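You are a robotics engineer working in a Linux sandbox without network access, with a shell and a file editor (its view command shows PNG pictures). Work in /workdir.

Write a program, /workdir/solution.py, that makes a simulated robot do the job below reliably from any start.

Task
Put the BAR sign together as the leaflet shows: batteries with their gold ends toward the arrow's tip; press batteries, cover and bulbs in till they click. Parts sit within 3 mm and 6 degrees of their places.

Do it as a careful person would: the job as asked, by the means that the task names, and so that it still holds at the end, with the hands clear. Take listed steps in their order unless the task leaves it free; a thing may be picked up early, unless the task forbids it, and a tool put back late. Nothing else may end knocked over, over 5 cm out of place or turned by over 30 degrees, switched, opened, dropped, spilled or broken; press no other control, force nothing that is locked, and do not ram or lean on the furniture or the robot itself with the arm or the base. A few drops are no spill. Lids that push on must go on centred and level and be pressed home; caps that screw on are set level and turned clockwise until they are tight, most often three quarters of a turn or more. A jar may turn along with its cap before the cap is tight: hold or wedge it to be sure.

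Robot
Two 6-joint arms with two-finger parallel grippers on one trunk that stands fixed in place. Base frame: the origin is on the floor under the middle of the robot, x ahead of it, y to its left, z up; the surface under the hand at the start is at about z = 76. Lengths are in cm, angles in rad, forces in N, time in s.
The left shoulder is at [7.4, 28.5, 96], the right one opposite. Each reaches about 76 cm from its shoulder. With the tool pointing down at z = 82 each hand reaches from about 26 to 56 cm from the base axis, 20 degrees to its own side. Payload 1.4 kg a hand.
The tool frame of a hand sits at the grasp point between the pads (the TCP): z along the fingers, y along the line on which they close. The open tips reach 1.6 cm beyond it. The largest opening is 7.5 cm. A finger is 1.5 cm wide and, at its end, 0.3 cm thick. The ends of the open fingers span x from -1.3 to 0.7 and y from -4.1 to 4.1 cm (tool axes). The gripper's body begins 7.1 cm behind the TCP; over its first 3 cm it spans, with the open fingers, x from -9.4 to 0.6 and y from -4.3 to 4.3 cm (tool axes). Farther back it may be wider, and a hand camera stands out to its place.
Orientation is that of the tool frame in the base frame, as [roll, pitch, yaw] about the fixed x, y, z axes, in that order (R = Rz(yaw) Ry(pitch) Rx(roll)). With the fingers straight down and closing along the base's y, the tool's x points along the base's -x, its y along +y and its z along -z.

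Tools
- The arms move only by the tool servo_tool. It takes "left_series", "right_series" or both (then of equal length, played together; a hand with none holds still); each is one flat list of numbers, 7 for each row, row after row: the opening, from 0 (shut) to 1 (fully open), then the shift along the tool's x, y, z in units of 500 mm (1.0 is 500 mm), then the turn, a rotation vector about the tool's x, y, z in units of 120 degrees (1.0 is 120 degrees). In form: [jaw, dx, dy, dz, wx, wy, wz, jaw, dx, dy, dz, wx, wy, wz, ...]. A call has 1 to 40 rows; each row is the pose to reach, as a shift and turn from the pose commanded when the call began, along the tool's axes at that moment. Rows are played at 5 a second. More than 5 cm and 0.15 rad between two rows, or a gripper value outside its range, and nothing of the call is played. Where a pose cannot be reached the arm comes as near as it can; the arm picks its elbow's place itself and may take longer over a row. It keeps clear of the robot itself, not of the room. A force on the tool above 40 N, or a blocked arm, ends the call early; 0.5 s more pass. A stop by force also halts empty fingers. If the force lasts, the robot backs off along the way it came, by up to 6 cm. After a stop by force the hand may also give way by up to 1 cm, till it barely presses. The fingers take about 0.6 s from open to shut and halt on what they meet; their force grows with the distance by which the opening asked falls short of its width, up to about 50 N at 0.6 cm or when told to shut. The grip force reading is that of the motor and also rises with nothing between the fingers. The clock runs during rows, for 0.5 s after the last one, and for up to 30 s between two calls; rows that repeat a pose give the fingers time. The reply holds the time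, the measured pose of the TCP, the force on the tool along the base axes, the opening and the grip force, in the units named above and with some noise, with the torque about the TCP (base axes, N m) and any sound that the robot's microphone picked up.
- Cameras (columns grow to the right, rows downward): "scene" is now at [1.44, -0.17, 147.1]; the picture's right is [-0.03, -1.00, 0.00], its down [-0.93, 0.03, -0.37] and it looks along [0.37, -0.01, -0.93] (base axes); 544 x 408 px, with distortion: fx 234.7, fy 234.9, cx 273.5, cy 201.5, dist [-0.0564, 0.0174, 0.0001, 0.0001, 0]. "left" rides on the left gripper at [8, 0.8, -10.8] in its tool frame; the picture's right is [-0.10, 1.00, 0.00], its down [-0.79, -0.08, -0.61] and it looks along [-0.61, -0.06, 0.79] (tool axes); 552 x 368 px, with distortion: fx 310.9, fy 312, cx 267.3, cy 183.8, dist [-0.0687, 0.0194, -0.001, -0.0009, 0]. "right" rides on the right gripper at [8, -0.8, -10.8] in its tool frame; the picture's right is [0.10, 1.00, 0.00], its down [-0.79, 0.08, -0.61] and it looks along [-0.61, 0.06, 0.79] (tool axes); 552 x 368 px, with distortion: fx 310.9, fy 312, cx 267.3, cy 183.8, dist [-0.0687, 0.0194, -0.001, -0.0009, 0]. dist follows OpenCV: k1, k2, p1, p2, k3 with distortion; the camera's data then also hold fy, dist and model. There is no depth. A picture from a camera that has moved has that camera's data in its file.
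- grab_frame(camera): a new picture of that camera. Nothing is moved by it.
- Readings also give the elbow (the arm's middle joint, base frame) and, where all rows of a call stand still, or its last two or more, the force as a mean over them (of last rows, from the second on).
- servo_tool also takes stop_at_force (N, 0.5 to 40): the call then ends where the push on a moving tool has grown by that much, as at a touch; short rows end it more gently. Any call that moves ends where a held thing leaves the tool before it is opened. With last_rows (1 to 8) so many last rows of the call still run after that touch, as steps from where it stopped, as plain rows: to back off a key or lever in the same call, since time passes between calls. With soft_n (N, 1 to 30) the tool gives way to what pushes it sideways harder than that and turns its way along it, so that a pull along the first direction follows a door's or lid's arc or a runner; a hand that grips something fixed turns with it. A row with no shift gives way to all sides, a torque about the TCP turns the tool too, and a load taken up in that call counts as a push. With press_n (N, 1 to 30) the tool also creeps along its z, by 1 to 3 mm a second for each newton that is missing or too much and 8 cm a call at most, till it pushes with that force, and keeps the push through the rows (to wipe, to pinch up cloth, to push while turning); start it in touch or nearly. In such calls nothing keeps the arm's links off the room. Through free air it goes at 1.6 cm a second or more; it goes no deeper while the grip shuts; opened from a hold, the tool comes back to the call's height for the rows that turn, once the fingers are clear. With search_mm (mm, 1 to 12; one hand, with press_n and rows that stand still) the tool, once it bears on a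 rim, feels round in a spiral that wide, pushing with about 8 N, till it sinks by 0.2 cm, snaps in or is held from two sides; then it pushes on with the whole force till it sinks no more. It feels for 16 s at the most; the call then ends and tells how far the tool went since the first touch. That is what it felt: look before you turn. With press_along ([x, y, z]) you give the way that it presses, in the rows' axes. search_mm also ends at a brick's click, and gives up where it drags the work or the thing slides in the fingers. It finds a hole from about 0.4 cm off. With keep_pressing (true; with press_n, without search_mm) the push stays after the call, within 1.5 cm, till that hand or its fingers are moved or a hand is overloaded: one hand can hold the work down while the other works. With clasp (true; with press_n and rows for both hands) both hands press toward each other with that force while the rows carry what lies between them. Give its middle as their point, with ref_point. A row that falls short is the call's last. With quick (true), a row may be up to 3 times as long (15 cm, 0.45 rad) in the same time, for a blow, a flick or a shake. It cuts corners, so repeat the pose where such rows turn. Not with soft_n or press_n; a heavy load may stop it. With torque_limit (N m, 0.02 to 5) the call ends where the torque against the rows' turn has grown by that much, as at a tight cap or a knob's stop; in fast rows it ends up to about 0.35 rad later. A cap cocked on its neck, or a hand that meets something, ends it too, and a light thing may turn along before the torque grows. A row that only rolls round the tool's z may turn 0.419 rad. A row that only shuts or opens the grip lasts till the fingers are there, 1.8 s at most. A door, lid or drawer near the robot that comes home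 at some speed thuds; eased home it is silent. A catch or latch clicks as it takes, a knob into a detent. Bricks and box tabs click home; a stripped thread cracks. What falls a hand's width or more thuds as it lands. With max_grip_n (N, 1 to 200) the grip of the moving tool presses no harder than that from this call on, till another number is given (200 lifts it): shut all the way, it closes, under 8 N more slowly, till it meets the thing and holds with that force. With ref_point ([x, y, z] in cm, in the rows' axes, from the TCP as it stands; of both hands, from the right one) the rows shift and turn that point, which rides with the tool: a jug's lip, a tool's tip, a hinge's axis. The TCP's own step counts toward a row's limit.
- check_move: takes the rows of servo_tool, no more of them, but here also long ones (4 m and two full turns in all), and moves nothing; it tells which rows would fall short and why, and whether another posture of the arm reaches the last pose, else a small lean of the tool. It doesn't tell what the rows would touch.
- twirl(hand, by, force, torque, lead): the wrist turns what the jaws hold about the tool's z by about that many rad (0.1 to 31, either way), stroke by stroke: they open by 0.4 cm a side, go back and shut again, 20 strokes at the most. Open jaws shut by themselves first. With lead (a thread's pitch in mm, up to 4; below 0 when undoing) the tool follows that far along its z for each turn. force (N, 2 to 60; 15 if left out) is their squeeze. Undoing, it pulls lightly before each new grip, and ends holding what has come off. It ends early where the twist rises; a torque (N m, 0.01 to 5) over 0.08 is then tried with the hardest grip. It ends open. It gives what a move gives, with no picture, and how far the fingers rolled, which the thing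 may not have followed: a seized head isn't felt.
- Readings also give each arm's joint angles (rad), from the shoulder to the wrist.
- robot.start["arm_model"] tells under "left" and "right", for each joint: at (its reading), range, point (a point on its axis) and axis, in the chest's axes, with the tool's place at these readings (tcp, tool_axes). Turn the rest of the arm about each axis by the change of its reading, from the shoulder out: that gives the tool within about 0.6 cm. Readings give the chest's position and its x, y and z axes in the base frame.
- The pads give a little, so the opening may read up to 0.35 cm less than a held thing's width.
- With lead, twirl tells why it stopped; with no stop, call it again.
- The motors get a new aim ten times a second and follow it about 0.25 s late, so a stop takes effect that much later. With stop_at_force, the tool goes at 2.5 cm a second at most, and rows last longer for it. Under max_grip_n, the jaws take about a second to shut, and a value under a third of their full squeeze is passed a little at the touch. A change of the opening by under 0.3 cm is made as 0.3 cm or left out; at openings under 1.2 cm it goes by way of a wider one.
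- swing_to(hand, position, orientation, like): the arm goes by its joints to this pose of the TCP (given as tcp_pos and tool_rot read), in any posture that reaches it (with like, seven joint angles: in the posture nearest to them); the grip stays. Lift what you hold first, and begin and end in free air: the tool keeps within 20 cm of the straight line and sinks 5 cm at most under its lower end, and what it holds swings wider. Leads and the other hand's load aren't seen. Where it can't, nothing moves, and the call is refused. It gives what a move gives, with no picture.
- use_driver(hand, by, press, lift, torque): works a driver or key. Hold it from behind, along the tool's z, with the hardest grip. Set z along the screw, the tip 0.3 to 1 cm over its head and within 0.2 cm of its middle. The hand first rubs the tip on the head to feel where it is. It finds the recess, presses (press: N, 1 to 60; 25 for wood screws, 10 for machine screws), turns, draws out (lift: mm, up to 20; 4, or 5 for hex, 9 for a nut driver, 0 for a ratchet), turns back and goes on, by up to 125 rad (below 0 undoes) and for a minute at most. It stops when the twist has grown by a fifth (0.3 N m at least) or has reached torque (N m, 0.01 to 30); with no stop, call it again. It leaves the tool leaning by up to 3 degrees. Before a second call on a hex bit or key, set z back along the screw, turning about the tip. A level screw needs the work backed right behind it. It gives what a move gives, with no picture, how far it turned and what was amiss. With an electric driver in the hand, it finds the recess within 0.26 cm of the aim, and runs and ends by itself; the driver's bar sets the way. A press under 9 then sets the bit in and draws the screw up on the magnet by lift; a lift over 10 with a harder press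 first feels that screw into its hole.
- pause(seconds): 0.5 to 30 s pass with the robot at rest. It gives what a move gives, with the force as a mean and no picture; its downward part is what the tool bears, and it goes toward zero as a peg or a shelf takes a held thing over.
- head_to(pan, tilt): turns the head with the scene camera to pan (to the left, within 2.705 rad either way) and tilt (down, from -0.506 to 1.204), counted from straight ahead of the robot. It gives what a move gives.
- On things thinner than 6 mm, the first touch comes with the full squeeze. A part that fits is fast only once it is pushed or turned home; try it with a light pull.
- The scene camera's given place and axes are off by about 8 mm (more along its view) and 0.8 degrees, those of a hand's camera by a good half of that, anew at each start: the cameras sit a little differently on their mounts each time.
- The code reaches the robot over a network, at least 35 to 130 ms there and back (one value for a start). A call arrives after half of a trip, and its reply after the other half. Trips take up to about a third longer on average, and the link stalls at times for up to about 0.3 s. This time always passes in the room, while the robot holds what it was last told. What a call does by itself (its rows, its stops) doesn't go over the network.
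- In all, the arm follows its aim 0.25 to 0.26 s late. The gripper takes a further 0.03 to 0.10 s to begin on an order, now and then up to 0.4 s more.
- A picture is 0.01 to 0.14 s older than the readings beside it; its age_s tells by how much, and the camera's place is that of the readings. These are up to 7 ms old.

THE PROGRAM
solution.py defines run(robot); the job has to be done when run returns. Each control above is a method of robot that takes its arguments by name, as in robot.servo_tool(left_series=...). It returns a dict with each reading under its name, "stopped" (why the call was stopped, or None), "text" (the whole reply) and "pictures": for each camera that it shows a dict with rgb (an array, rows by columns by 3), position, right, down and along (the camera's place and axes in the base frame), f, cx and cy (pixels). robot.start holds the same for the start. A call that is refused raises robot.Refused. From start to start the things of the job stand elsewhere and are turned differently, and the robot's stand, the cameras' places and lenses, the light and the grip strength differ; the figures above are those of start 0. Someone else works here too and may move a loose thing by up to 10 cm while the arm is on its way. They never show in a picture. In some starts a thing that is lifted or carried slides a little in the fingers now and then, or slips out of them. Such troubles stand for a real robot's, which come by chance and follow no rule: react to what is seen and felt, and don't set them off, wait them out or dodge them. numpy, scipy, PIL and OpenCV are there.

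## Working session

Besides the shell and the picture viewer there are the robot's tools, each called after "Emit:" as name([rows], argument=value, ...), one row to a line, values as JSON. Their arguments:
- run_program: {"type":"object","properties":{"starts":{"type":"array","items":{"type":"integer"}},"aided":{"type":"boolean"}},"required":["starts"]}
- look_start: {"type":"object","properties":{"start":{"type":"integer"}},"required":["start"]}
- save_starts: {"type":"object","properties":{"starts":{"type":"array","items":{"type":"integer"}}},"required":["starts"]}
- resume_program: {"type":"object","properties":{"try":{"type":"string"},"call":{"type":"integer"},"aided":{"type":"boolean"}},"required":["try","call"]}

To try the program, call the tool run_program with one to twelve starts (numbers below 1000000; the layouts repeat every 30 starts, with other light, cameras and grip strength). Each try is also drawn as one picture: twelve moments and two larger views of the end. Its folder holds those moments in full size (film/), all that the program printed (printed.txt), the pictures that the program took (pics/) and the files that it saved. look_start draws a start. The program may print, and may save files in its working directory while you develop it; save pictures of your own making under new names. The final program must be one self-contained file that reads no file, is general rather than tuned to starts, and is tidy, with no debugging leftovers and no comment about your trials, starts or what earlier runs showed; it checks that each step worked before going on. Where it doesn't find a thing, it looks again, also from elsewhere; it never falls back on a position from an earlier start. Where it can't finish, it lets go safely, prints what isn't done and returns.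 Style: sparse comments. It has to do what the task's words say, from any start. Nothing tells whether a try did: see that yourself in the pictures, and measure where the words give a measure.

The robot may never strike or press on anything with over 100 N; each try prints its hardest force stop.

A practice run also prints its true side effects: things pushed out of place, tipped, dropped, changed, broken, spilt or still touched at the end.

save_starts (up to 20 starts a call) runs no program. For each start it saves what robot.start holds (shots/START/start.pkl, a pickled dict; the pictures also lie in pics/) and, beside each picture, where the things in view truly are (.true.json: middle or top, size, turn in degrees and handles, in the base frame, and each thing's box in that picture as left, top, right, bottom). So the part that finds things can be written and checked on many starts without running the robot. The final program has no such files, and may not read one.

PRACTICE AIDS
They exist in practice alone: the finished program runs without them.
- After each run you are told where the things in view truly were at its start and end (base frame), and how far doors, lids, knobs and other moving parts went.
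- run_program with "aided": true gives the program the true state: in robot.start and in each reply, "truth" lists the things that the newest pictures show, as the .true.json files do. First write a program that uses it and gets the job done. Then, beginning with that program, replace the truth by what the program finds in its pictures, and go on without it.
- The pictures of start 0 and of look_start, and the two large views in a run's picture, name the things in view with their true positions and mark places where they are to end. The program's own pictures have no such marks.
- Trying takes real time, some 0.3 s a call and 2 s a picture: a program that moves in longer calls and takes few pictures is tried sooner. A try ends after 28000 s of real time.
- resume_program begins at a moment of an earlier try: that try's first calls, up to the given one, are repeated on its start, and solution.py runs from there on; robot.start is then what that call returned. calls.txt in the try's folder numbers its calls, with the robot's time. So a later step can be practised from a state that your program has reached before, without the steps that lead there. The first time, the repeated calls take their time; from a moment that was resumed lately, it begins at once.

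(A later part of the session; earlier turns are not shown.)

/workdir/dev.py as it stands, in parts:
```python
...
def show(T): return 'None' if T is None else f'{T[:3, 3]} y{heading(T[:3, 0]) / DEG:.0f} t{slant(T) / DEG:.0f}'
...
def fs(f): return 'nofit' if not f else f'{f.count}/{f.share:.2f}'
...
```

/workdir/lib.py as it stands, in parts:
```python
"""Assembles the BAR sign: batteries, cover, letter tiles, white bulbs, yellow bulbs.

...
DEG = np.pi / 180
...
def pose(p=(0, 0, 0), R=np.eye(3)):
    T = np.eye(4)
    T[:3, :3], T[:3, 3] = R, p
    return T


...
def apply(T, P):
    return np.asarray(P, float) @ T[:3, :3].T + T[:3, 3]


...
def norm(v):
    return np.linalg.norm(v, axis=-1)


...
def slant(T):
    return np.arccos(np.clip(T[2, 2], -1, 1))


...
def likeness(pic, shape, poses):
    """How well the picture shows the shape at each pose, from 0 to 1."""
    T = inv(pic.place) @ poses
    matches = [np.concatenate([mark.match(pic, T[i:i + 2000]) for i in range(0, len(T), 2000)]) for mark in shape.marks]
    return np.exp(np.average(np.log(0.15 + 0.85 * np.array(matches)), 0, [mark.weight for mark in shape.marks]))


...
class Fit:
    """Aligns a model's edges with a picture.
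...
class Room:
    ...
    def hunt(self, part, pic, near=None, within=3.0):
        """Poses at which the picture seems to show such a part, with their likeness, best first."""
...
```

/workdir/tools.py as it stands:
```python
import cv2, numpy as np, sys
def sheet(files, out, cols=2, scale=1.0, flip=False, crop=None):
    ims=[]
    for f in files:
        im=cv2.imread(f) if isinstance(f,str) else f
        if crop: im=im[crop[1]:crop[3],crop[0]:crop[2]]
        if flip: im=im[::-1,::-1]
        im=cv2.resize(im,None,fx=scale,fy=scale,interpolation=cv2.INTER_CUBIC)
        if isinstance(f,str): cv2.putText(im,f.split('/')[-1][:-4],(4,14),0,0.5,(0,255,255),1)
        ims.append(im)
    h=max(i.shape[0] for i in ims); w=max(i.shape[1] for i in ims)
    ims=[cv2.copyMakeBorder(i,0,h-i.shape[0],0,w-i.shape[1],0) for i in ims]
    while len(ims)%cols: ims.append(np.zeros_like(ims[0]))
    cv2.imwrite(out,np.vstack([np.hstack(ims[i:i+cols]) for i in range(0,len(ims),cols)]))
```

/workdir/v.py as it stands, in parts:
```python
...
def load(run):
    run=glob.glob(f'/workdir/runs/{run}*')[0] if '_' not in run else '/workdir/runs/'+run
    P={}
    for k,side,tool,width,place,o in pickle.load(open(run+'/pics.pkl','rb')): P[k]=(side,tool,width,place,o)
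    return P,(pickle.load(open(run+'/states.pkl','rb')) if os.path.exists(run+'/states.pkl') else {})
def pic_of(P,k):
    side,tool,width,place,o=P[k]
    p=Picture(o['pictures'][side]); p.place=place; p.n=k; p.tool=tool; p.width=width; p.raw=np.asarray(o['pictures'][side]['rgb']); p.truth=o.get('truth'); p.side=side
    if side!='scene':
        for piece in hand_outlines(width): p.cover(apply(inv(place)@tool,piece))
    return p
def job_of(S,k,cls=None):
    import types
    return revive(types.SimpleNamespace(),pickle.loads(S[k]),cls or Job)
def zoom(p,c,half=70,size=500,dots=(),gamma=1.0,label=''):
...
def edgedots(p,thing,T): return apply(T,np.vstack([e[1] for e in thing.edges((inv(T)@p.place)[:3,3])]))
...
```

```bash
cd /workdir && cat src/d_kit.py
```

```text
# ---------------------------------------------------------------- the kit
# The sign's frame: x toward the arrow's tip, y toward the letters' tops, z up from the board.

TABLE, BOARD_HEIGHT, TRAY_TOP = 76.0, 1.2, 1.8
FACE, RIM, FRAME_TOP, SOCKET_TOP, HOLDER_TOP = 1.9, 2.69, 2.456, 3.135, 3.28
OUTLINE = np.array([(-17.6, -7.08), (7.7, -7.08), (7.7, -11.02), (18.12, 0), (7.7, 11.02), (7.7, 7.08), (-17.6, 7.08)])
HOLDER, SLOTS = -13.27, (1.49, -1.49)
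FRAMES = {'B': -5.8, 'A': -0.41, 'R': 4.99}
SOCKETS = {'white': [(0, 5), (10.2, 0), (0, -5)], 'yellow': [(9.6, 6), (-8.5, 5), (15, 0), (9.6, -6), (-8.5, -5)]}
ALL_SOCKETS = SOCKETS['white'] + SOCKETS['yellow']
SEATS = [('battery', pose((HOLDER, v, 2.78))) for v in SLOTS] + [('cover', pose((HOLDER, 0, FACE + 1.04)))]
SEATS += [('tile ' + letter, pose((u, 0, FACE + 0.86))) for letter, u in FRAMES.items()]
SEATS += [(colour + ' bulb', pose((u, v, SOCKET_TOP + 1.77))) for colour in SOCKETS for u, v in SOCKETS[colour]]
LETTERS = {
    'B': [[(-1.16, 0.12), (0.32, 0.12), (0.72, 0.34), (0.91, 0.78), (0.91, 1.16), (0.72, 1.6), (0.32, 1.8), (-1.16, 1.8),
           (-1.16, -1.8), (0.42, -1.8), (0.93, -1.55), (1.15, -1.12), (1.15, -0.58), (0.93, -0.15), (0.32, 0.12)]],
    'A': [[(-1.26, -1.81), (0, 1.81), (1.26, -1.81)], [(-0.86, -0.71), (0.86, -0.71)]],
    'R': [[(-1.15, -1.84), (-1.15, 1.8), (0.41, 1.8), (0.88, 1.57), (1.1, 1.11), (1.1, 0.61), (0.88, 0.17), (0.41, -0.08),
           (-1.15, -0.08)], [(0.05, -0.08), (1.15, -1.84)]],
}


def grid(*values):
    return np.array(list(itertools.product(*values)), float)


def tube(axis, heights, radius, n=8):
    """Points on a cylinder, and their normals."""
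    out = np.array([rot(axis * angle) @ Y for angle in np.arange(n) * 2 * np.pi / n])
    return np.vstack([h * axis + radius * out for h in heights]), np.tile(out, (len(heights), 1))


def box_marks(colour, half):
    sides, rim = [], []
    for k, a, t in itertools.product(range(3), (-1, 1), (-0.8, 0, 0.8)):
        along, first, second = np.roll(np.eye(3), -k, 0) * [[1], [a], [1]]
        sides += [((along * t + first + second * u) * half, first) for u in (-0.8, 0, 0.8)]
        for b, angle in itertools.product((-1, 1), (0.3, 0.785, 1.27)):
            rim.append(((along * t + first + b * second) * half, first * np.cos(angle) + b * second * np.sin(angle)))
    return [Mark('on', colour, *zip(*sides)), Mark('around', colour, *zip(*rim))]


class Board:
    """The green mat with the bulbs' tray. Its origin is the middle of its top."""
    pose, half = None, np.array([38.5, 15.0, BOARD_HEIGHT / 2])
    tray = block((14, -13.6, 0), (36, -3.8, TRAY_TOP))
    screen = [tray]
    holes = grid((16, 22, 28, 34), (-11.6, -5.8), [TRAY_TOP])
    backdrop = [block((-70, 18, 4), (70, 40, 30)), block((-40, 16, -2), (26, 40, 4))]
    sign_room = block((-38.5, -14, 0), (9, 15, 6))
    solid = [block(-half * (1, 1, 2), half * (1, 1, 0)), tray]
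    solid += [block(p - (0.3, 0.15, 0), p + (0.3, 0.15, 0.3)) for p in grid((-32.3, -29.3, -23.7, -20.7), (-12.6, -10.8), [0])]

    def __init__(self):
        _, inside, _, out = (np.vstack(column) for column in zip(*loop('', rectangle(0, 38.5, 15, 0), 1, 3)))
        tray = grid(np.linspace(15, 35, 6), (-12.8, -8.7, -4.6), [TRAY_TOP])
        self.marks = [Mark('on', 'green', inside - 0.9 * out, Z), Mark('off', 'green', inside + 0.9 * out, Z),
                      Mark('on', 'green', inside - 2.5 * out, Z), Mark('off', 'green', tray, Z)]

    def edges(self, eye):
        tray = placed(self.tray[0], lambda eye: box_edges('wood', self.tray[1], 0, eye, 0.6), eye)
        return loop('green', rectangle(0, 38.5, 15, 0), 1, 1.0) + tray


class Sign:
    pose, sure = None, False

    def __init__(self, parts):
        self.parts = parts
        self.fittings = [block((u - 0.9, v - 0.9, FACE), (u + 0.9, v + 0.9, SOCKET_TOP)) for u, v in ALL_SOCKETS]
        self.fittings += [block((u - 0.2, -2.6, FACE), (u + 0.2, 2.6, HOLDER_TOP)) for u in (HOLDER - 2.76, HOLDER + 2.76)]
        self.frames = [block((-8.45, v - 0.2, FACE), (7.63, v + 0.2, FRAME_TOP)) for v in (-2.94, 2.94)]
        self.frames += [block((u - 0.2, -3, FACE), (u + 0.2, 3, FRAME_TOP)) for u in (-8.24, -3.1, 2.29, 7.43)]
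        for a, b in zip(OUTLINE, np.roll(OUTLINE, -1, 0)):
            wall = level(np.r_[(a + b) / 2, RIM / 2], heading(b - a))
            self.fittings.append((wall, np.array([norm(b - a) / 2, 0.12, RIM / 2])))
        self.floors = [block((-17.6, -7.08, 0), (10, 7.08, FACE)), block((-8.45, -3.14, 0), (7.63, 3.14, FRAME_TOP)),
                       block((HOLDER - 2.96, -2.6, 0), (HOLDER + 2.96, 2.6, 2.06)),
                       (level((12.5, 0, FACE / 2), np.pi / 4), np.array([3.9, 3.9, FACE / 2]))]
        self.solid = self.fittings + self.floors
        self.solid += [block((HOLDER + u - 0.25, -2.55, 0), (HOLDER + u + 0.25, 2.55, 2.85)) for u in (-1.6, 1.6)]
        _, rim, _, out = (np.vstack(column) for column in zip(*loop('', np.c_[OUTLINE, np.full(7, FACE)], 1, 1.5)))
        sockets = np.c_[ALL_SOCKETS, np.full(8, 2.6)]
        holder = grid(HOLDER + np.array([-2, 0, 2]), (-1.8, 0, 1.8), [2.3])
        self.marks = [Mark('on', 'red', rim - 1.1 * out + 0.3 * Z, Z), Mark('off', 'red', rim + 1.1 * out + 0.5 * Z, Z),
                      Mark('off', 'red', np.vstack([sockets, holder]), Z)]

    @property
    def screen(self):
        return self.fittings + [box for part in self.parts if part.fitted for box in carried(part.seat, part.screen)]

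    def socket_edges(self, top, eye):
        near, steep = unit((eye - top) * (1, 1, 0)), unit(eye - top)[2]
        edges = [arc('on red', top + (FACE - SOCKET_TOP) * Z, Z, near, 0.966)]
        if steep < 0.55:
            edges += placed(pose(top), lambda eye: drum_edges('hole', Z, FACE - SOCKET_TOP, 0, 0.966, eye, []), eye)
        for part in self.parts:
            if part.fitted and norm(part.seat[:2, 3] - top[:2]) < 1:
                return edges + placed(part.seat, part.globe, eye)
        return edges + [arc('on red', top, Z, -near, 0.966), arc('hole', top, Z, -near, 0.62, n=6)] * int(steep > 0.3)

    def edges(self, eye):
        slabs = {part.name: part for part in self.parts if part.fitted and isinstance(part, Slab)}
        edges = loop('bright', rectangle(FRAMES['A'], 8.04, 3.14, FRAME_TOP))
        for letter, u in FRAMES.items():
            edges += [] if 'tile ' + letter in slabs else loop('bright', rectangle(u, 2.235, 2.736, FRAME_TOP), -1)
        for s in () if 'cover' in slabs else (-1, 1):
            z = FACE if s * eye[1] > 2.59 else 2.06
            edges.append(line('on red', (HOLDER - 2.5, s * 2.59, z), (HOLDER + 2.5, s * 2.59, z), s * Y))
            z = FACE if s * (eye[0] - HOLDER) > 2.96 else HOLDER_TOP
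            edges.append(line('on red', (HOLDER + s * 2.96, -2.5, z), (HOLDER + s * 2.96, 2.5, z), s * X))
        for part in slabs.values():
            edges += trimmed(placed(part.seat, part.edges, eye), lambda P: P[:, 2] > FRAME_TOP + 0.15)
        edges = trimmed(edges, lambda P: unit(eye - P)[:, 2] > 0.3) + loop('ridge', np.c_[OUTLINE, np.full(7, RIM)])
        return edges + [edge for u, v in ALL_SOCKETS for edge in self.socket_edges(np.array([u, v, SOCKET_TOP]), eye)]


class Part:
    """A loose part.

    rests are the ways it can lie on a surface, twins the turns that leave it looking the same, and entry
    its height above the seat where it may first touch. holds are tool poses in the part's frame, each with
    the width that it spans and a cost; skewed ones are good enough only for fetching it. rolls are turns
    that the closing fingers may give it.
    """
    pose, seat, sure, clicks, tips = None, None, False, True, True
    twins, skewed, faces, rolls, leans, homes = [np.eye(4)], [], [], [], [0], np.zeros((0, 4, 4))
    stances, room, relay, blur = 16, 1.6, 5.0, 0.06
    spread, play = (0.1, 0.1, 0.15, 0.4, 0.4, 0.3), np.array([0.04, 0.1, 0.06, 0.22, 0.15, 0.22])

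    @property
    def fitted(self):
        return self.seat is not None

    @property
    def solid(self):
        return [(np.eye(4), self.half)]

    @property
    def screen(self):
        return [(np.eye(4), self.half)] if self.fitted else [(B, half + 0.16) for B, half in self.solid]

    @property
    def rests(self):
        return [level(Z * self.half[2], yaw) for yaw in np.arange(16) * np.pi / 8]

    @property
    def hull(self):
        return np.vstack([apply(B, grid(*[np.linspace(-1, 1, 3 + 2 * (h > 2)) for h in half[:2]], (-1, 1)) * half) for B, half in self.solid])

    def tidy(self, T):
        """Of the poses that look the same, the most upright."""
        return T

    def pinched(self, grip):
        """What closing fingers make of the part's pose in the tool's frame: they centre it and square it up."""
        square = min((s * grip[:3, k] for k in self.faces for s in (-1, 1)), key=lambda axis: -axis[1], default=Y)
        return pose(grip[:3, 3] * (1, 0, 1), rot(np.cross(square, Y)) @ grip[:3, :3])

    @staticmethod
    def awkwardness(turns):
        return np.array([25 * (1 - T[2, 2]) for T in turns])


class Slab(Part):
    faces, leans = [0, 1], np.array([0, -12, 12, -24, 24]) * DEG

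    def __init__(self):
        self.holds = self.pinches([0], range(0, 71, 5))
        self.skewed = self.pinches([-30, -20, -15, -10, -5, 5, 10, 15, 20, 30], range(20, 71, 5))

    def pinches(self, twists, tilts):
        """Holds from each side, with the fingertips short of the middle by slide and above the bottom by foot."""
        holds = []
        for side, twist, tilt, foot in itertools.product(range(4 // len(self.twins)), twists, tilts, (0.55, 0.85, 1.15)):
            length, width, height = self.half[[side % 2, 1 - side % 2, 2]]
            turn, skew = hand_turn(0, tilt * DEG), abs(np.tan(twist * DEG))
            for slide in np.unique(np.minimum([0, 0.8, 1.6, length] if not twist else [0, length], length - 0.6 - width * skew)):
                ahead = max(0.75, 1.5 - tilt / 45)
                behind = min(0.5 + (2 * height - foot) * np.tan(tilt * DEG), length - slide - width * skew)
                span = 2 * width / np.cos(twist * DEG) + skew * (ahead + behind)
                place = (-turn[0] @ (0.1, 0, 1.0), np.tan(twist * DEG) * (behind - ahead) / 2, foot - height - turn[2] @ (0.74, 0, TIP))
                cost = 0.5 * slide ** 2 + (foot / height) ** 3 + (tilt / 45) ** 2 + (twist / 11) ** 2 + 8 * np.exp((span - FULL) / 0.3)
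                if span < FULL - 0.45:
                    holds.append((level((0, 0, 0), side * np.pi / 2) @ level(-slide * X, twist * DEG) @ pose(place, turn), span, cost))
        return holds


class Battery(Part):
    """Its x axis points to the gold end."""
    name, colour, half, entry = 'battery', 'blue', np.array([2.5, 0.715, 0.715]), 1.25
    twins = [pose(R=rot(X * roll * DEG)) for roll in range(-27, 28, 3)]
    holds = [(hand_turn(way, tilt * DEG), depth) for way in (0, np.pi) for tilt in (0, 10, 20, 30) for depth in (0.3, 0.45, 0.6)]
    holds = [(pose((-turn[0] @ (0.1, 0, 1.0), 0, -depth - turn[2] @ (0.74, 0, TIP)), turn), 1.43, 6 * (0.6 - depth) + 8 * turn[0, 2] ** 2)
             for turn, depth in holds]

    def __init__(self):
        rim, out = tube(X, (-2, -0.8, 0.5), 0.715, 16)
        self.marks = [Mark('on', 'blue', *tube(X, (-2.1, -1.3, -0.4, 0.5), 0.6)), Mark('around', 'blue', rim, out),
                      Mark('off', 'blue', [(-3.4, 0, 0), (1.6, 0, 0.5), (2, 0, 0.5)], Z, 0.5),
                      Mark('on', 'gold', *tube(X, (1.4, 1.9), 0.5), 0.4)]

    def edges(self, eye):
        band = arc('blue', 0.96 * X, X, unit(eye * (0, 1, 1)), 0.715, 1.1)[:3] + (np.tile(X, (8, 1)),)
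        return (drum_edges('blue', X, -2.5, 0.96, 0.715, eye, [-1]) + [band] +
                drum_edges('crease', X, 0.96, 2.31, 0.715, eye, [1]))

    def tidy(self, T):
        return T @ pose(R=rot(X * np.arctan2(-T[2, 1], T[2, 2])))

    def pinched(self, grip):
        return pose(grip[:3, 3] * (1, 0, 1), rot(np.cross(grip[:3, 0], grip[:3, 0] * (1, 0, 1))) @ grip[:3, :3])


class Cover(Slab):
    name, colour, half, entry = 'cover', 'black', np.array([3.33, 2.95, 1.04]), 1.4
    twins, stances = [np.eye(4), level((0, 0, 0), np.pi)], 8

    def __init__(self):
        super().__init__()
        self.marks = box_marks('black', self.half)

    def edges(self, eye):
        return box_edges('black', self.half, 0.04, eye)


class Tile(Slab):
    half, entry, clicks = np.array([2.2, 2.7, 0.86]), FRAME_TOP - FACE, False
    solid = [block(-half, half + 0.25 * Z)]

    def __init__(self, letter, colour):
        super().__init__()
        self.name, self.colour = 'tile ' + letter, colour
        strokes = [(np.r_[a, 0.82], np.r_[b, 0.82]) for stroke in LETTERS[letter] for a, b in zip(stroke, stroke[1:])]
        spine = np.vstack([line('', a, b, Z, 0.1)[1] for a, b in strokes])
        sides = [line('', a, b, s * unit(np.cross(b - a, Z)), 0.3)[1:] for a, b in strokes for s in (-1, 1)]
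        P, along, out = (np.vstack(column) for column in zip(*sides))
        alone = norm((P + 0.5 * out)[:, None] - spine).min(1) > 0.44
        self.flanks = P[alone], along[alone], out[alone]
        bare = grid(np.linspace(-1.85, 1.85, 7), np.linspace(-2.35, 2.35, 8), [0.86])
        bare = bare[norm(bare[:, None] - spine).min(1) > 0.55]
        faces, rim = box_marks(colour, self.half - 0.05)
        upright = np.abs(faces.normals[:, 2]) < 0.5
        letter = spine[::4] + 0.15 * Z
        self.marks = [Mark('on', colour, bare, Z), Pattern(letter, bare) if colour == 'teal' else Pattern(bare, letter), rim,
                      Mark('on', colour, faces.points[upright], faces.normals[upright], 0.4)]

    def edges(self, eye):
        edges = box_edges(self.colour, self.half, 0.2, eye)
        if eye[2] > 2:
            P, along, side = self.flanks
            out = unit(np.cross(along, eye - P))
            out *= np.sign((out * side).sum(1))[:, None]
            out = np.where(out[:, 2:] < 0, side, out)
            edges.append(('bright' if self.colour == 'teal' else 'hole', P + 0.295 * out, along, out))
        return edges


class Bulb(Part):
    """Its origin is the globe's centre; the stem points along -z."""
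    COLLAR, FOOT = -1.77, -2.82
    half, entry, tips = np.array([1.25, 1.25, -FOOT]), 1.05, False
    spread, stances, relay, blur = (0.03, 0.03, 0.06, 0.4, 0.4, 0.25), 1, 7.0, 0.12
    solid = [block((-1.1, -1.1, -1.1), (1.1, 1.1, 1.25)), block((-0.7, -0.7, FOOT), (0.7, 0.7, -1.1))]
    play = np.array([0.04, 0.06, 0.06, 0.24, 0.15, 0.24])
    rolls = [pose(R=rot(angle * axis)) for angle in (0.18, -0.18, 0.4, -0.4) for axis in (X, Y)]
    screen = [(np.eye(4), 1.25), block((-0.85, -0.85, FOOT), (0.85, 0.85, -1.3))]
    rests = [level(Z * -FOOT)] + [level(Z * 1.25, yaw) @ pose(R=rot(Y * 76 * DEG)) for yaw in np.arange(12) * np.pi / 6]
    twins = [level((0, 0, 0), yaw) for yaw in np.arange(24) * np.pi / 12]
    homes = np.array([pose(hole + 1.77 * Z) for hole in Board.holes])
    holds = [(pose(R=hand_turn(0, tilt * DEG)) @ pose((0.2, 0, -0.6)), 2.5, (tilt / 35) ** 2) for tilt in range(0, 56, 5)]

    def __init__(self, colour):
        self.name, self.colour = colour + ' bulb', colour
        out = np.array([rot(Z * 2.4 * i) @ rot(Y * np.arccos(1 - (i + 0.5) / 40)) @ Z for i in range(80)])
        self.marks = [Mark('on', colour, 1.1 * out[:64:2], out[:64:2]), Mark('around', colour, 1.25 * out, out),
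                      Mark('on', 'dark', *tube(Z, [-1.6], 0.85, 12), 0.3)]

    def globe(self, eye):
        return ball_edges('pale' if self.colour == 'white' else self.colour, 1.24 if self.fitted else 1.225, eye)

    def edges(self, eye):
        base = drum_edges('dark', Z, self.COLLAR, -1.15, 0.855, eye, [-1])
        base += drum_edges('crease', Z, self.FOOT + 0.15, self.COLLAR - 0.3, 0.57, eye, [])
        base += drum_edges('crease', Z, self.FOOT, self.COLLAR, 0.46, eye, [-1])[2:]
        return self.globe(eye) + trimmed(base, lambda P: norm(np.cross(P, unit(P - eye))) > 1.35)

    def tidy(self, T):
        return pose(T[:3, 3]) if slant(T) < 0.15 else T @ level((0, 0, 0), heading(-Z @ T[:3, :3]))
```

```bash
cd /workdir && cat v.py && cat src/b_pictures.py
```

```text
# usage: python3 v.py run call[:what[:half]] ...   (draws the state's model edges over the picture, as known at the NEXT picture)
import sys
exec(open('/workdir/lib.py').read()); exec(open('/workdir/dev.py').read())
from tools import sheet
def load(run):
    run=glob.glob(f'/workdir/runs/{run}*')[0] if '_' not in run else '/workdir/runs/'+run
    P={}
    for k,side,tool,width,place,o in pickle.load(open(run+'/pics.pkl','rb')): P[k]=(side,tool,width,place,o)
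    return P,(pickle.load(open(run+'/states.pkl','rb')) if os.path.exists(run+'/states.pkl') else {})
def pic_of(P,k):
    side,tool,width,place,o=P[k]
    p=Picture(o['pictures'][side]); p.place=place; p.n=k; p.tool=tool; p.width=width; p.raw=np.asarray(o['pictures'][side]['rgb']); p.truth=o.get('truth'); p.side=side
    if side!='scene':
        for piece in hand_outlines(width): p.cover(apply(inv(place)@tool,piece))
    return p
def job_of(S,k,cls=None):
    import types
    return revive(types.SimpleNamespace(),pickle.loads(S[k]),cls or Job)
def zoom(p,c,half=70,size=500,dots=(),gamma=1.0,label=''):
    c=p.pixels(np.array(c,float)) if len(c)==3 else np.array(c,float)
    k=size/(2*half)*(1 if p.side=='scene' else -1)
    M=np.array([[k,0,size/2-k*c[0]],[0,k,size/2-k*c[1]]])
    im=cv2.warpAffine((255*(p.raw[...,::-1]/255.)**gamma).astype(np.uint8),M,(size,size),flags=cv2.INTER_CUBIC)
    for D,col in dots:
        D=np.array(D,float)
        if not len(D): continue
        for u in (p.pixels(D) if D.shape[1]==3 else D)@M[:,:2].T+M[:,2]:
            if np.abs(u).max()<5000: cv2.circle(im,tuple(int(a) for a in np.round(u*4)),5,col,-1,cv2.LINE_AA,2)
    cv2.putText(im,f'{p.n} {label}',(4,16),0,.6,(0,255,255),1)
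    return im
def edgedots(p,thing,T): return apply(T,np.vstack([e[1] for e in thing.edges((inv(T)@p.place)[:3,3])]))
def whole(p,gamma=1.0):
    im=(255*(p.raw[...,::-1]/255.)**gamma).astype(np.uint8)
    im=np.ascontiguousarray(im if p.side=='scene' else im[::-1,::-1]); cv2.putText(im,f'{p.n}',(4,16),0,.6,(0,255,255),1); return im
if __name__=='__main__':
    P,S=load(sys.argv[1]); ims=[whole(pic_of(P,int(k)),.8) for k in sys.argv[2:]]
    ims=[cv2.resize(i,(552,368)) for i in ims]
    while len(ims)%3 and len(ims)>3: ims.append(ims[0]*0)
    cv2.imwrite('v/a.png',np.vstack([np.hstack(ims[i:i+3]) for i in range(0,len(ims),3)]))
# ---------------------------------------------------------------- pictures

# Ranges of log(red/green), log(blue/green) and of the brightest channel. Glossy black also mirrors its surroundings.
COLOURS = {
    'red': ((0.54, 3), (-0.25, 0.3), (25, 400)),
    'green': ((-0.55, -0.14), (-0.35, -0.04), (25, 220)),
    'blue': ((-1.2, -0.05), (0.22, 3), (30, 400)),
    'teal': ((-3, -0.24), (-0.08, 0.16), (35, 400)),
    'yellow': ((-0.02, 0.42), (-3, -0.62), (50, 400)),
    'gold': ((-0.04, 0.27), (-1.2, -0.22), (50, 400)),
    'white': ((-0.13, 0.14), (-0.2, 0.1), (135, 400)),
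    'pale': ((-0.13, 0.17), (-0.22, 0.12), (50, 400)),
    'cream': ((-0.13, 0.15), (-0.26, 0.08), (110, 400)),
    'black': ((-0.14, 0.17), (-0.14, 0.15), (-50, 125), (-0.2, 0.4), (-0.34, 0.15), (-50, 92)),
    'dark': ((-0.2, 0.6), (-0.6, 0.2), (-50, 80)),
}
SWELL = 0.4
MAT = (-0.32, -0.17, 110)
# Channel weights whose sum rises outward across each kind of edge on the sign.
CONTRASTS = {'bright': (0, -0.5, -0.5), 'on red': (1, -0.3, -0.3), 'hole': (0.5, 0.5, 0.5), 'wood': (-1, 0, 0)}


class Picture:
    def __init__(self, data):
        self.rgb = cv2.GaussianBlur(np.asarray(data['rgb'], np.float32), (0, 0), 0.7)
        self.focal = np.array([data['f'], data.get('fy', data['f'])])
        self.centre = np.array([data['cx'], data['cy']])
        self.dist = np.array(data.get('dist', np.zeros(5)), float)
        axes = np.array([data['right'], data['down'], data['along']], float).T
        self.place = pose(data['position'], rot(rotvec(axes)))
        self.free = np.ones(self.rgb.shape[:2], np.float32)
        self.tones, self.maps = balanced_tones(self.rgb), {}

    def project(self, P):
        """Pixels of points given in the camera's frame."""
        x, y = np.moveaxis(P[..., :2] / np.maximum(P[..., 2:], 0.05), -1, 0).clip(-2, 2)
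        k1, k2, p1, p2 = self.dist[:4]
        r2 = x * x + y * y
        scale = 1 + k1 * r2 + k2 * r2 * r2
        u = x * scale + 2 * p1 * x * y + p2 * (r2 + 2 * x * x)
        v = y * scale + 2 * p2 * x * y + p1 * (r2 + 2 * y * y)
        return np.stack([u, v], -1) * self.focal + self.centre

    def pixels(self, P):
        return self.project(apply(inv(self.place), P))

    def cover(self, P):
        """Leaves the outline of these camera-frame points out of all searches."""
        hull = cv2.convexHull(np.round(self.project(P)).astype(np.int32))
        cv2.fillConvexPoly(self.free, hull, 0)
        cv2.polylines(self.free, [hull], True, 0, 3)

    def colour(self, name):
        """How well each pixel matches a colour, from 0 to 1."""
        if name not in self.maps:
            self.maps[name] = colour_match(self.tones, name)
        return self.maps[name]


def colour_match(tones, name):
    low, high = np.moveaxis(np.array(COLOURS[name], np.float32).reshape(-1, 3, 1, 1, 2), -1, 0)
    soft = np.array([0.08, 0.08, 30], np.float32).reshape(3, 1, 1)
    return np.clip(0.5 + np.minimum(tones - low, high - tones) / soft, 0, 1).prod(1).max(0)


def balanced_tones(rgb):
    """The three values that COLOURS speaks of, with the camera's cast and brightness taken out by the green mat."""
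    r, g, b = np.moveaxis(np.log(rgb + 10), -1, 0)
    tones = np.stack([r - g, b - g, rgb.max(2)])
    mat = colour_match(tones, 'green') > 0.5
    if mat.mean() > 0.015:
        seen = np.median(tones[:, mat], 1)
        tones[:2] -= np.clip(seen[:2] - MAT[:2], -0.12, 0.12)[:, None, None] * np.clip((258 - tones[2]) / 30, 0, 1)
        tones[2] *= np.clip(MAT[2] / seen[2], 0.7, 1.4) ** 0.7
    return tones


def sample(image, uv, how=cv2.INTER_LINEAR):
    rows = np.asarray(uv, np.float32).reshape(-1, uv.shape[-2], 2)
    return cv2.remap(image, rows, None, how).reshape(uv.shape[:-1] + image.shape[2:])


class Mark:
    """Points of a model that show a colour ('on'), that do not ('off'), or beyond whose outline it ends ('around')."""

    def __init__(self, kind, colour, points, normals, weight=1.0):
        self.kind, self.colour, self.weight = kind, colour, weight
        self.points = np.array(points, float)
        self.normals = np.broadcast_to(normals, self.points.shape)

    def match(self, pic, T):
        turn = T[:, :3, :3].transpose(0, 2, 1)
        P, normals = self.points @ turn + T[:, None, :3, 3], self.normals @ turn
        facing = -(unit(P) * normals).sum(-1)
        weight = np.clip(facing, 0, 0.5) + 1e-6
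        if self.kind == 'around':
            P, weight = P + normals * (0.15 + 1.6 * P[..., 2:] / pic.focal[0]), np.exp(-(facing / 0.25) ** 2) + 1e-6
        uv = pic.project(P)
        match, free = sample(pic.colour(self.colour), uv), sample(pic.free, uv)
        match = free * (match if self.kind == 'on' else 1 - match) + (1 - free) * 0.5
        return (match * weight).sum(1) / weight.sum(1)


class Pattern:
    """Points of a model that are light, and others that are dark."""
    weight = 1.0

    def __init__(self, light, dark):
        self.points = np.vstack([light, dark])
        self.signs = np.r_[np.ones(len(light)), -np.ones(len(dark))]

    def match(self, pic, T):
        uv = pic.project(self.points @ T[:, :3, :3].transpose(0, 2, 1) + T[:, None, :3, 3])
        free = sample(pic.free, uv) + 1e-6
        a, b = (v - (v * free).sum(1, keepdims=True) / free.sum(1, keepdims=True) for v in (sample(pic.rgb, uv)[..., 0], self.signs))
        agree = (a * b * free).sum(1) / np.sqrt(((a * a + 25) * free).sum(1) * (b * b * free).sum(1) + 1e-9)
        return np.clip(agree, 0, 1) * free.mean(1) + 0.4 * (1 - free.mean(1))


def likeness(pic, shape, poses):
    """How well the picture shows the shape at each pose, from 0 to 1."""
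    T = inv(pic.place) @ poses
    matches = [np.concatenate([mark.match(pic, T[i:i + 2000]) for i in range(0, len(T), 2000)]) for mark in shape.marks]
    return np.exp(np.average(np.log(0.15 + 0.85 * np.array(matches)), 0, [mark.weight for mark in shape.marks]))


def climb(pic, shape, start, spread, rounds=9, crowd=70):
    """Improves a pose by random steps about the world's axes; returns its likeness and the pose."""
    draw = np.random.default_rng(0)
    spread, best = np.array(spread, float), np.zeros(6)
    for i in range(rounds):
        steps = best + draw.normal(size=(crowd, 6)) * spread * 0.75 ** i
        steps[0] = best
        poses = np.tile(start, (crowd, 1, 1))
        poses[:, :3, :3] = Rotation.from_rotvec(steps[:, :3]).as_matrix() @ start[:3, :3]
        poses[:, :3, 3] += steps[:, 3:]
        scores = likeness(pic, shape, poses)
        order = np.argsort(0.002 * np.square(steps / (spread + 1e-9)).sum(1) - scores)
        best = steps[order[:5]].mean(0) if i < rounds - 2 else steps[order[0]]
    return scores[order[0]], poses[order[0]]


def search(pic, shape, poses, spread, most=6, apart=1.5):
    """The best of many poses, each improved, as a sorted list of (likeness, pose)."""
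    if not len(poses):
        return []
    scores, found = likeness(pic, shape, poses), []
    while len(found) < most and scores.max() > 0.52:
        T = poses[scores.argmax()]
        found.append(climb(pic, shape, T, spread))
        turned = np.einsum('nij,ij->n', poses[:, :3, :3], T[:3, :3]) < 2.4
        scores[(norm(poses[:, :3, 3] - T[:3, 3]) < apart) & ~turned] = 0
    return sorted(found, key=lambda item: -item[0])


# An edge is (kind, points, tangents, outward directions).

def line(kind, a, b, out, spacing=0.6):
    a, b = np.array(a, float), np.array(b, float)
    n = max(1, round(norm(b - a) / spacing))
    return kind, a + np.outer((np.arange(n) + 0.5) / n, b - a), np.tile(unit(b - a), (n, 1)), np.tile(out, (n, 1))


def arc(kind, centre, axis, middle, radius, span=1.3, n=8):
    angles = np.linspace(-span, span, n)[:, None]
    out = np.cos(angles) * middle + np.sin(angles) * np.cross(axis, middle)
    return kind, centre + radius * out, np.cross(axis, out), out


def loop(kind, points, sign=1, spacing=0.6):
    points = np.array(points, float)
    return [line(kind, a, b, sign * unit(np.cross(b - a, Z)), spacing) for a, b in zip(points, np.roll(points, -1, 0))]


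def placed(T, edges, eye):
    """The edges of a model that stands at T; edges is a function of the eye in that model's frame."""
    return [(kind, apply(T, P), along @ T[:3, :3].T, out @ T[:3, :3].T) for kind, P, along, out in edges(apply(inv(T), eye))]


def trimmed(edges, keep):
    return [(kind, *(column[keep(columns[0])] for column in columns)) for kind, *columns in edges]


def box_edges(kind, half, bevel, eye, spacing=0.33):
    """The outline of a box with rounded edges."""
    edges = []
    for k, a, b in itertools.product(range(3), (-1, 1), (-1, 1)):
        along, first, second = np.roll(np.eye(3), -k, 0) * [[1], [a], [b]]
        middle, run = (first + second) * (half - bevel), along * (half - 0.2)
        if (first @ (eye - middle)) * (second @ (eye - middle)) < 0:
            out = unit(np.cross(along, eye - middle))
            out *= np.sign(out @ (first + second))
            edges.append(line(kind, middle + bevel * out - run, middle + bevel * out + run, out, spacing))
    return edges


def drum_edges(kind, axis, low, high, radius, eye, ends):
    """The sides of a cylinder, and the outline of the ends whose direction along the axis is listed."""
    up = eye - axis * (eye @ axis)
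    lean, up = min(0.9, radius / norm(up)), unit(up)
    edges = []
    for s in (-1, 1):
        out = lean * up + s * np.sqrt(1 - lean ** 2) * np.cross(axis, up)
        edges.append(line(kind, low * axis + radius * out, high * axis + radius * out, out, 0.22))
    for s in ends:
        centre = axis * (high if s > 0 else low)
        edges.append(arc(kind, centre, axis, -up, radius, 1.1) if s * axis @ (eye - centre) > 0 else
                     arc(kind, centre, axis, up, radius, 1.1)[:3] + (np.tile(s * axis, (8, 1)),))
    return edges


def ball_edges(kind, radius, eye):
    view, ratio = unit(eye), radius / norm(eye)
    middle = unit(Z - view * view[2] + 1e-3 * X)
    return [arc(kind, view * radius * ratio, view, middle, radius * np.sqrt(1 - ratio ** 2), 3.06, 44)]


def rectangle(u, half_u, half_v, z):
    return [(u - half_u, -half_v, z), (u + half_u, -half_v, z), (u + half_u, half_v, z), (u - half_u, half_v, z)]


def edge_strength(pic, kind, uv):
    """Edge strength along rows of pixels that run outward in half-pixel steps, less four steps at each end."""
    rgb = sample(pic.rgb, uv, cv2.INTER_CUBIC)
    if kind == 'ridge':
        level_ = rgb[..., 1:].mean(-1)
        sides = np.stack([level_[:, 8:], level_[:, :-8]])
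        return level_[:, 4:-4] - (sides.max(0) + sides.mean(0)) / 2
    rise = rgb[:, 5:-3] - rgb[:, 3:-5]
    if kind in CONTRASTS:
        return rise @ np.array(CONTRASTS[kind])
    if kind == 'finger':
        return norm(rise) * (rise.max(-1) > 0)
    if kind == 'crease':
        return norm(rise)
    match = sample(pic.colour(kind), uv)
    deeper = sample(pic.colour(kind), uv - 5 * (uv[:, 1:2] - uv[:, :1]))
    return norm(rise), 0.1 + np.maximum(match, 0.8 * deeper)[:, :-8] * (1 - 0.8 * match[:, 8:])


def find_edges(pic, T, edges, reach, boxes, own):
    """Looks for each edge point along its normal. T is the model's pose in the camera's frame."""
    kinds = np.array([e[0] for e in edges for _ in e[1]])
    P, along, out = (np.vstack([e[i] for e in edges]) for i in (1, 2, 3))
    uv = pic.project(apply(T, P))
    normal = unit((pic.project(apply(T, P + 0.01 * along)) - uv)[:, ::-1] * (-1, 1))
    normal *= np.sign(((pic.project(apply(T, P + 0.01 * out)) - uv) * normal).sum(1))[:, None]
    seen = sample(pic.free, uv[:, None] + np.array([-2, 0, 2])[:, None] * normal[:, None]).min(1) > 0.99
    seen &= apply(T, P)[:, 2] > 3
    seen[seen] = ~(hidden(inv(T)[:3, 3], P[seen], boxes) | hidden(inv(T)[:3, 3], P[seen], own, True))
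    kinds, P, uv, normal = kinds[seen], P[seen], uv[seen], normal[seen]
    steps = np.arange(-reach - 2, reach + 2.01, 0.5)
    offset, found = np.zeros(len(P)), np.zeros(len(P), bool)
    for kind in set(kinds):
        mine = kinds == kind
        track = uv[mine, None] + steps[:, None] * normal[mine, None]
        strength, weight = edge_strength(pic, kind, track), 1
        if kind in COLOURS:
            strength, weight = strength
        free = sample(pic.free, track)
        score = np.maximum(strength, 0) ** 0.7 * weight * np.exp(-0.7 * (steps[4:-4] / reach) ** 2)
        score *= free[:, 8:] * free[:, :-8]
        peak = (strength[:, 1:-1] >= strength[:, 2:]) & (strength[:, 1:-1] >= strength[:, :-2])
        score = score[:, 1:-1] * peak
        i, rows = score.argmax(1), np.arange(mine.sum())
        a, b, c = (strength[rows, i + k] for k in range(3))
        offset[mine] = steps[i + 5] + 0.25 * (a - c) / np.minimum(a - 2 * b + c, -1e-6)
        found[mine] = score[rows, i] > 1.2
    outline = np.isin(kinds, list(COLOURS))
    return P[found], (uv + offset[:, None] * normal)[found], normal[found], outline[found], len(P)


class Fit:
    """Aligns a model's edges with a picture.

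    guess is the model's pose in the world, edges a function of the eye in the model's frame, and
    spread tells how far the guess may be off, as a motion of the frame pivot (given in the world).
    Edges can be hidden by boxes in the world and by own ones, given in the model's frame.
    A seventh unknown is the number of pixels by which blur and glare swell a coloured outline.
    """

    def __init__(self, pic, guess, edges, spread, reaches, boxes=(), pivot=None, start=None, own=()):
        pivot = pose(guess[:3, 3]) if pivot is None else pivot
        before, after = inv(pic.place) @ pivot, inv(pivot) @ guess
        prior = np.diag(1 / np.square([*spread, SWELL]))
        d = np.zeros(7) if start is None else np.r_[between(pivot, start @ inv(after)), 0]
        info, self.count, self.share, self.score = np.zeros((7, 7)), 0, 0.0, 0.0
        for reach in reaches:
            T = before @ motion(d[:6]) @ after
            P, uv, normal, outline, seen = find_edges(pic, T, edges(inv(T)[:3, 3]), reach, carried(inv(pic.place @ T), boxes), own)
            if len(P) < 6:
                self.count, self.share = 0, 0.0
                break

            def miss(d):
                return ((pic.project(apply(before @ motion(d[:6]) @ after, P)) - uv) * normal).sum(1) + d[6] * outline

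            noise = max(0.35, reach / 5)
            for _ in range(4):
                r = miss(d)
                J = np.array([miss(d + e) - r for e in np.eye(7) * 1e-5]).T / 1e-5
                weighted = J.T / (noise ** 2 + r ** 2) / 3
                info = weighted @ J
                d = d - np.linalg.solve(info + prior, weighted @ r + prior @ d)
            self.count = int((np.abs(miss(d)) < 0.8).sum())
            self.share, self.score = self.count / seen, 2 * self.count - seen - d @ prior @ d
        self.motion, self.pose, self.swell = d[:6], pivot @ motion(d[:6]) @ after, d[6]
        self.info = info[:6, :6] - np.outer(info[6, :6], info[6, :6]) / (info + prior)[6, 6]
        self.spread = np.sqrt(np.diag(np.linalg.inv(info + prior)))[:6]


def best_fit(fits, least, count, enough=2):
    """The best of the fits that match a share and a count of their edge points. A share of enough ends the trying."""
    good = []
    for fit in fits:
        if fit.count >= count and fit.share > least:
            good.append(fit)
            if fit.share > enough:
                break
    return max(good, key=lambda fit: fit.score, default=None)
```

```bash
cd /workdir && cat > t40.py <<'E'
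from v import *
P,S=load('027_start11')
ims=[]
for k in (249,251,254,256):
    p=pic_of(P,k); job=job_of(S,k)
    part=min((q for q in job.loose if q.name=='white bulb' and q.pose is not None),key=lambda q:norm(q.pose[:2,3]-(35.8,-21)))
    near=part.pose; within=3.5 if k<252 else 1.5
    screens, ground, reaches = job.screens(part), job.ground(*job.loose), [7, 5, 3, 2, 2]
    H=job.hunt(part,p,near,within)
    print(k,show(near),[ (round(l,2),round(slant(T)/DEG)) for l,T in H])
    best={}
    for g in [near]+[g for _,g in H]:
        f=Fit(p,g,part.edges,part.spread,reaches,screens)
        hull,m=apply(f.pose,part.hull),likeness(p,part,f.pose[None])[0]
        print('   ',show(f.pose),fs(f),'score %.0f match %.2f low %.2f tot %.0f'%(f.score,m,(hull[:,2]-ground(hull)).min(),f.score+150*m-30*slant(f.pose)))
        key=slant(f.pose)>.6
        if key not in best or f.score>best[key].score: best[key]=f
    ims.append(zoom(p,near[:3,3],80,400,[(edgedots(p,part,f.pose),(0,0,255) if key else (0,255,0)) for key,f in best.items()]))
cv2.imwrite('v/a.png',np.hstack(ims))
E
python3 t40.py
```

```text
249 [ 36.09 -20.5   77.25] y105 t76 [(np.float64(1.0), 76), (np.float64(1.0), 76), (np.float64(0.99), 76), (np.float64(0.97), 76), (np.float64(0.91), 0), (np.float64(0.89), 76), (np.float64(0.78), 76), (np.float64(0.78), 76)]
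    [ 36.21 -20.46  77.07] y103 t76 50/0.69 score 26 match 0.97 low -0.31 tot 132
    [ 36.15 -20.51  77.17] y91 t77 55/0.76 score 37 match 0.99 low -0.16 tot 145
    [ 36.22 -20.49  77.05] y91 t77 52/0.72 score 30 match 0.99 low -0.29 tot 139
    [ 36.1  -20.53  77.26] y97 t77 56/0.78 score 40 match 0.98 low -0.07 tot 147
    [ 36.23 -20.48  77.06] y52 t76 48/0.67 score 23 match 0.96 low -0.32 tot 128
    [ 35.46 -20.82  78.38] y-11 t1 46/0.77 score 27 match 0.87 low -0.45 tot 157
    [ 36.01 -20.58  77.4 ] y16 t76 48/0.67 score 23 match 0.88 low 0.03 tot 114
    [ 36.02 -20.57  77.38] y-144 t76 47/0.69 score 23 match 0.78 low 0.04 tot 100
    [ 36.05 -20.56  77.32] y-90 t76 48/0.67 score 24 match 0.78 low -0.04 tot 101
251 [ 36.09 -20.5   77.25] y105 t76 [(np.float64(0.99), 76), (np.float64(0.99), 76), (np.float64(0.99), 76), (np.float64(0.96), 76), (np.float64(0.87), 0), (np.float64(0.78), 76), (np.float64(0.78), 76), (np.float64(0.78), 76)]
    [ 36.13 -20.48  77.05] y105 t76 50/0.69 score 27 match 0.95 low -0.33 tot 130
    [ 36.01 -20.55  77.31] y96 t77 60/0.83 score 47 match 0.97 low -0.01 tot 152
    [ 36.08 -20.53  77.15] y91 t77 58/0.81 score 42 match 0.98 low -0.17 tot 148
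    [ 35.98 -20.56  77.38] y97 t77 61/0.85 score 50 match 0.96 low 0.05 tot 154
    [ 36.09 -20.52  77.13] y66 t77 54/0.75 score 35 match 0.94 low -0.20 tot 136
    [ 35.4  -20.81  78.6 ] y-4 t0 46/0.79 score 32 match 0.84 low -0.22 tot 158
    [ 36.02 -20.56  77.26] y-91 t76 50/0.69 score 28 match 0.78 low -0.10 tot 105
    [ 36.01 -20.56  77.29] y-147 t76 49/0.70 score 27 match 0.78 low -0.09 tot 105
    [ 35.98 -20.57  77.36] y-30 t76 49/0.68 score 25 match 0.78 low 0.01 tot 102
254 [ 35.4  -20.81  78.6 ] y0 t0 [(np.float64(0.91), 76), (np.float64(0.85), 76), (np.float64(0.83), 76), (np.float64(0.83), 76), (np.float64(0.81), 76), (np.float64(0.78), 0), (np.float64(0.78), 76), (np.float64(0.78), 76)]
    [ 35.4  -20.78  78.58] y0 t0 11/0.15 score -50 match 0.54 low -0.24 tot 30
    [ 35.91 -20.52  77.67] y95 t76 54/0.93 score 38 match 0.89 low 0.32 tot 132
    [ 35.76 -20.27  77.85] y-102 t76 51/0.71 score 29 match 0.84 low 0.50 tot 114
    [ 35.84 -20.41  77.74] y-22 t76 51/0.71 score 22 match 0.82 low 0.37 tot 106
    [ 35.89 -20.49  77.69] y-37 t76 53/0.76 score 29 match 0.83 low 0.34 tot 113
    [ 35.79 -20.32  77.81] y-56 t76 52/0.74 score 32 match 0.79 low 0.47 tot 111
    [ 35.58 -19.96  78.07] y18 t1 51/0.73 score 27 match 0.77 low -0.77 tot 143
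    [ 35.88 -20.47  77.7 ] y144 t76 48/0.86 score 32 match 0.77 low 0.34 tot 107
    [ 35.94 -20.57  77.63] y-164 t76 51/0.71 score 20 match 0.77 low 0.26 tot 96
256 [ 35.58 -19.96  78.07] y0 t0 [(np.float64(0.88), 76), (np.float64(0.84), 76), (np.float64(0.84), 76), (np.float64(0.83), 76), (np.float64(0.83), 0), (np.float64(0.82), 76), (np.float64(0.82), 76), (np.float64(0.78), 76)]
    [ 35.74 -20.04  77.92] y0 t1 53/0.74 score 33 match 0.77 low -0.91 tot 148
    [ 36.02 -20.55  77.61] y95 t76 50/0.93 score 35 match 0.84 low 0.24 tot 122
    [ 35.88 -20.3   77.77] y-29 t76 54/0.77 score 37 match 0.83 low 0.42 tot 121
    [ 35.93 -20.38  77.72] y-91 t76 51/0.73 score 26 match 0.85 low 0.34 tot 113
    [ 36.05 -20.6   77.58] y-101 t77 53/0.74 score 26 match 0.83 low 0.26 tot 109
    [ 35.67 -20.01  78.31] y-8 t1 36/0.50 score -2 match 0.78 low -0.53 tot 115
    [ 35.93 -20.38  77.71] y-2 t76 55/0.76 score 28 match 0.77 low 0.34 tot 104
    [ 35.77 -20.1   77.89] y-62 t76 54/0.79 score 40 match 0.78 low 0.55 tot 117
    [ 35.97 -20.45  77.67] y172 t78 55/0.79 score 31 match 0.76 low 0.36 tot 104
```

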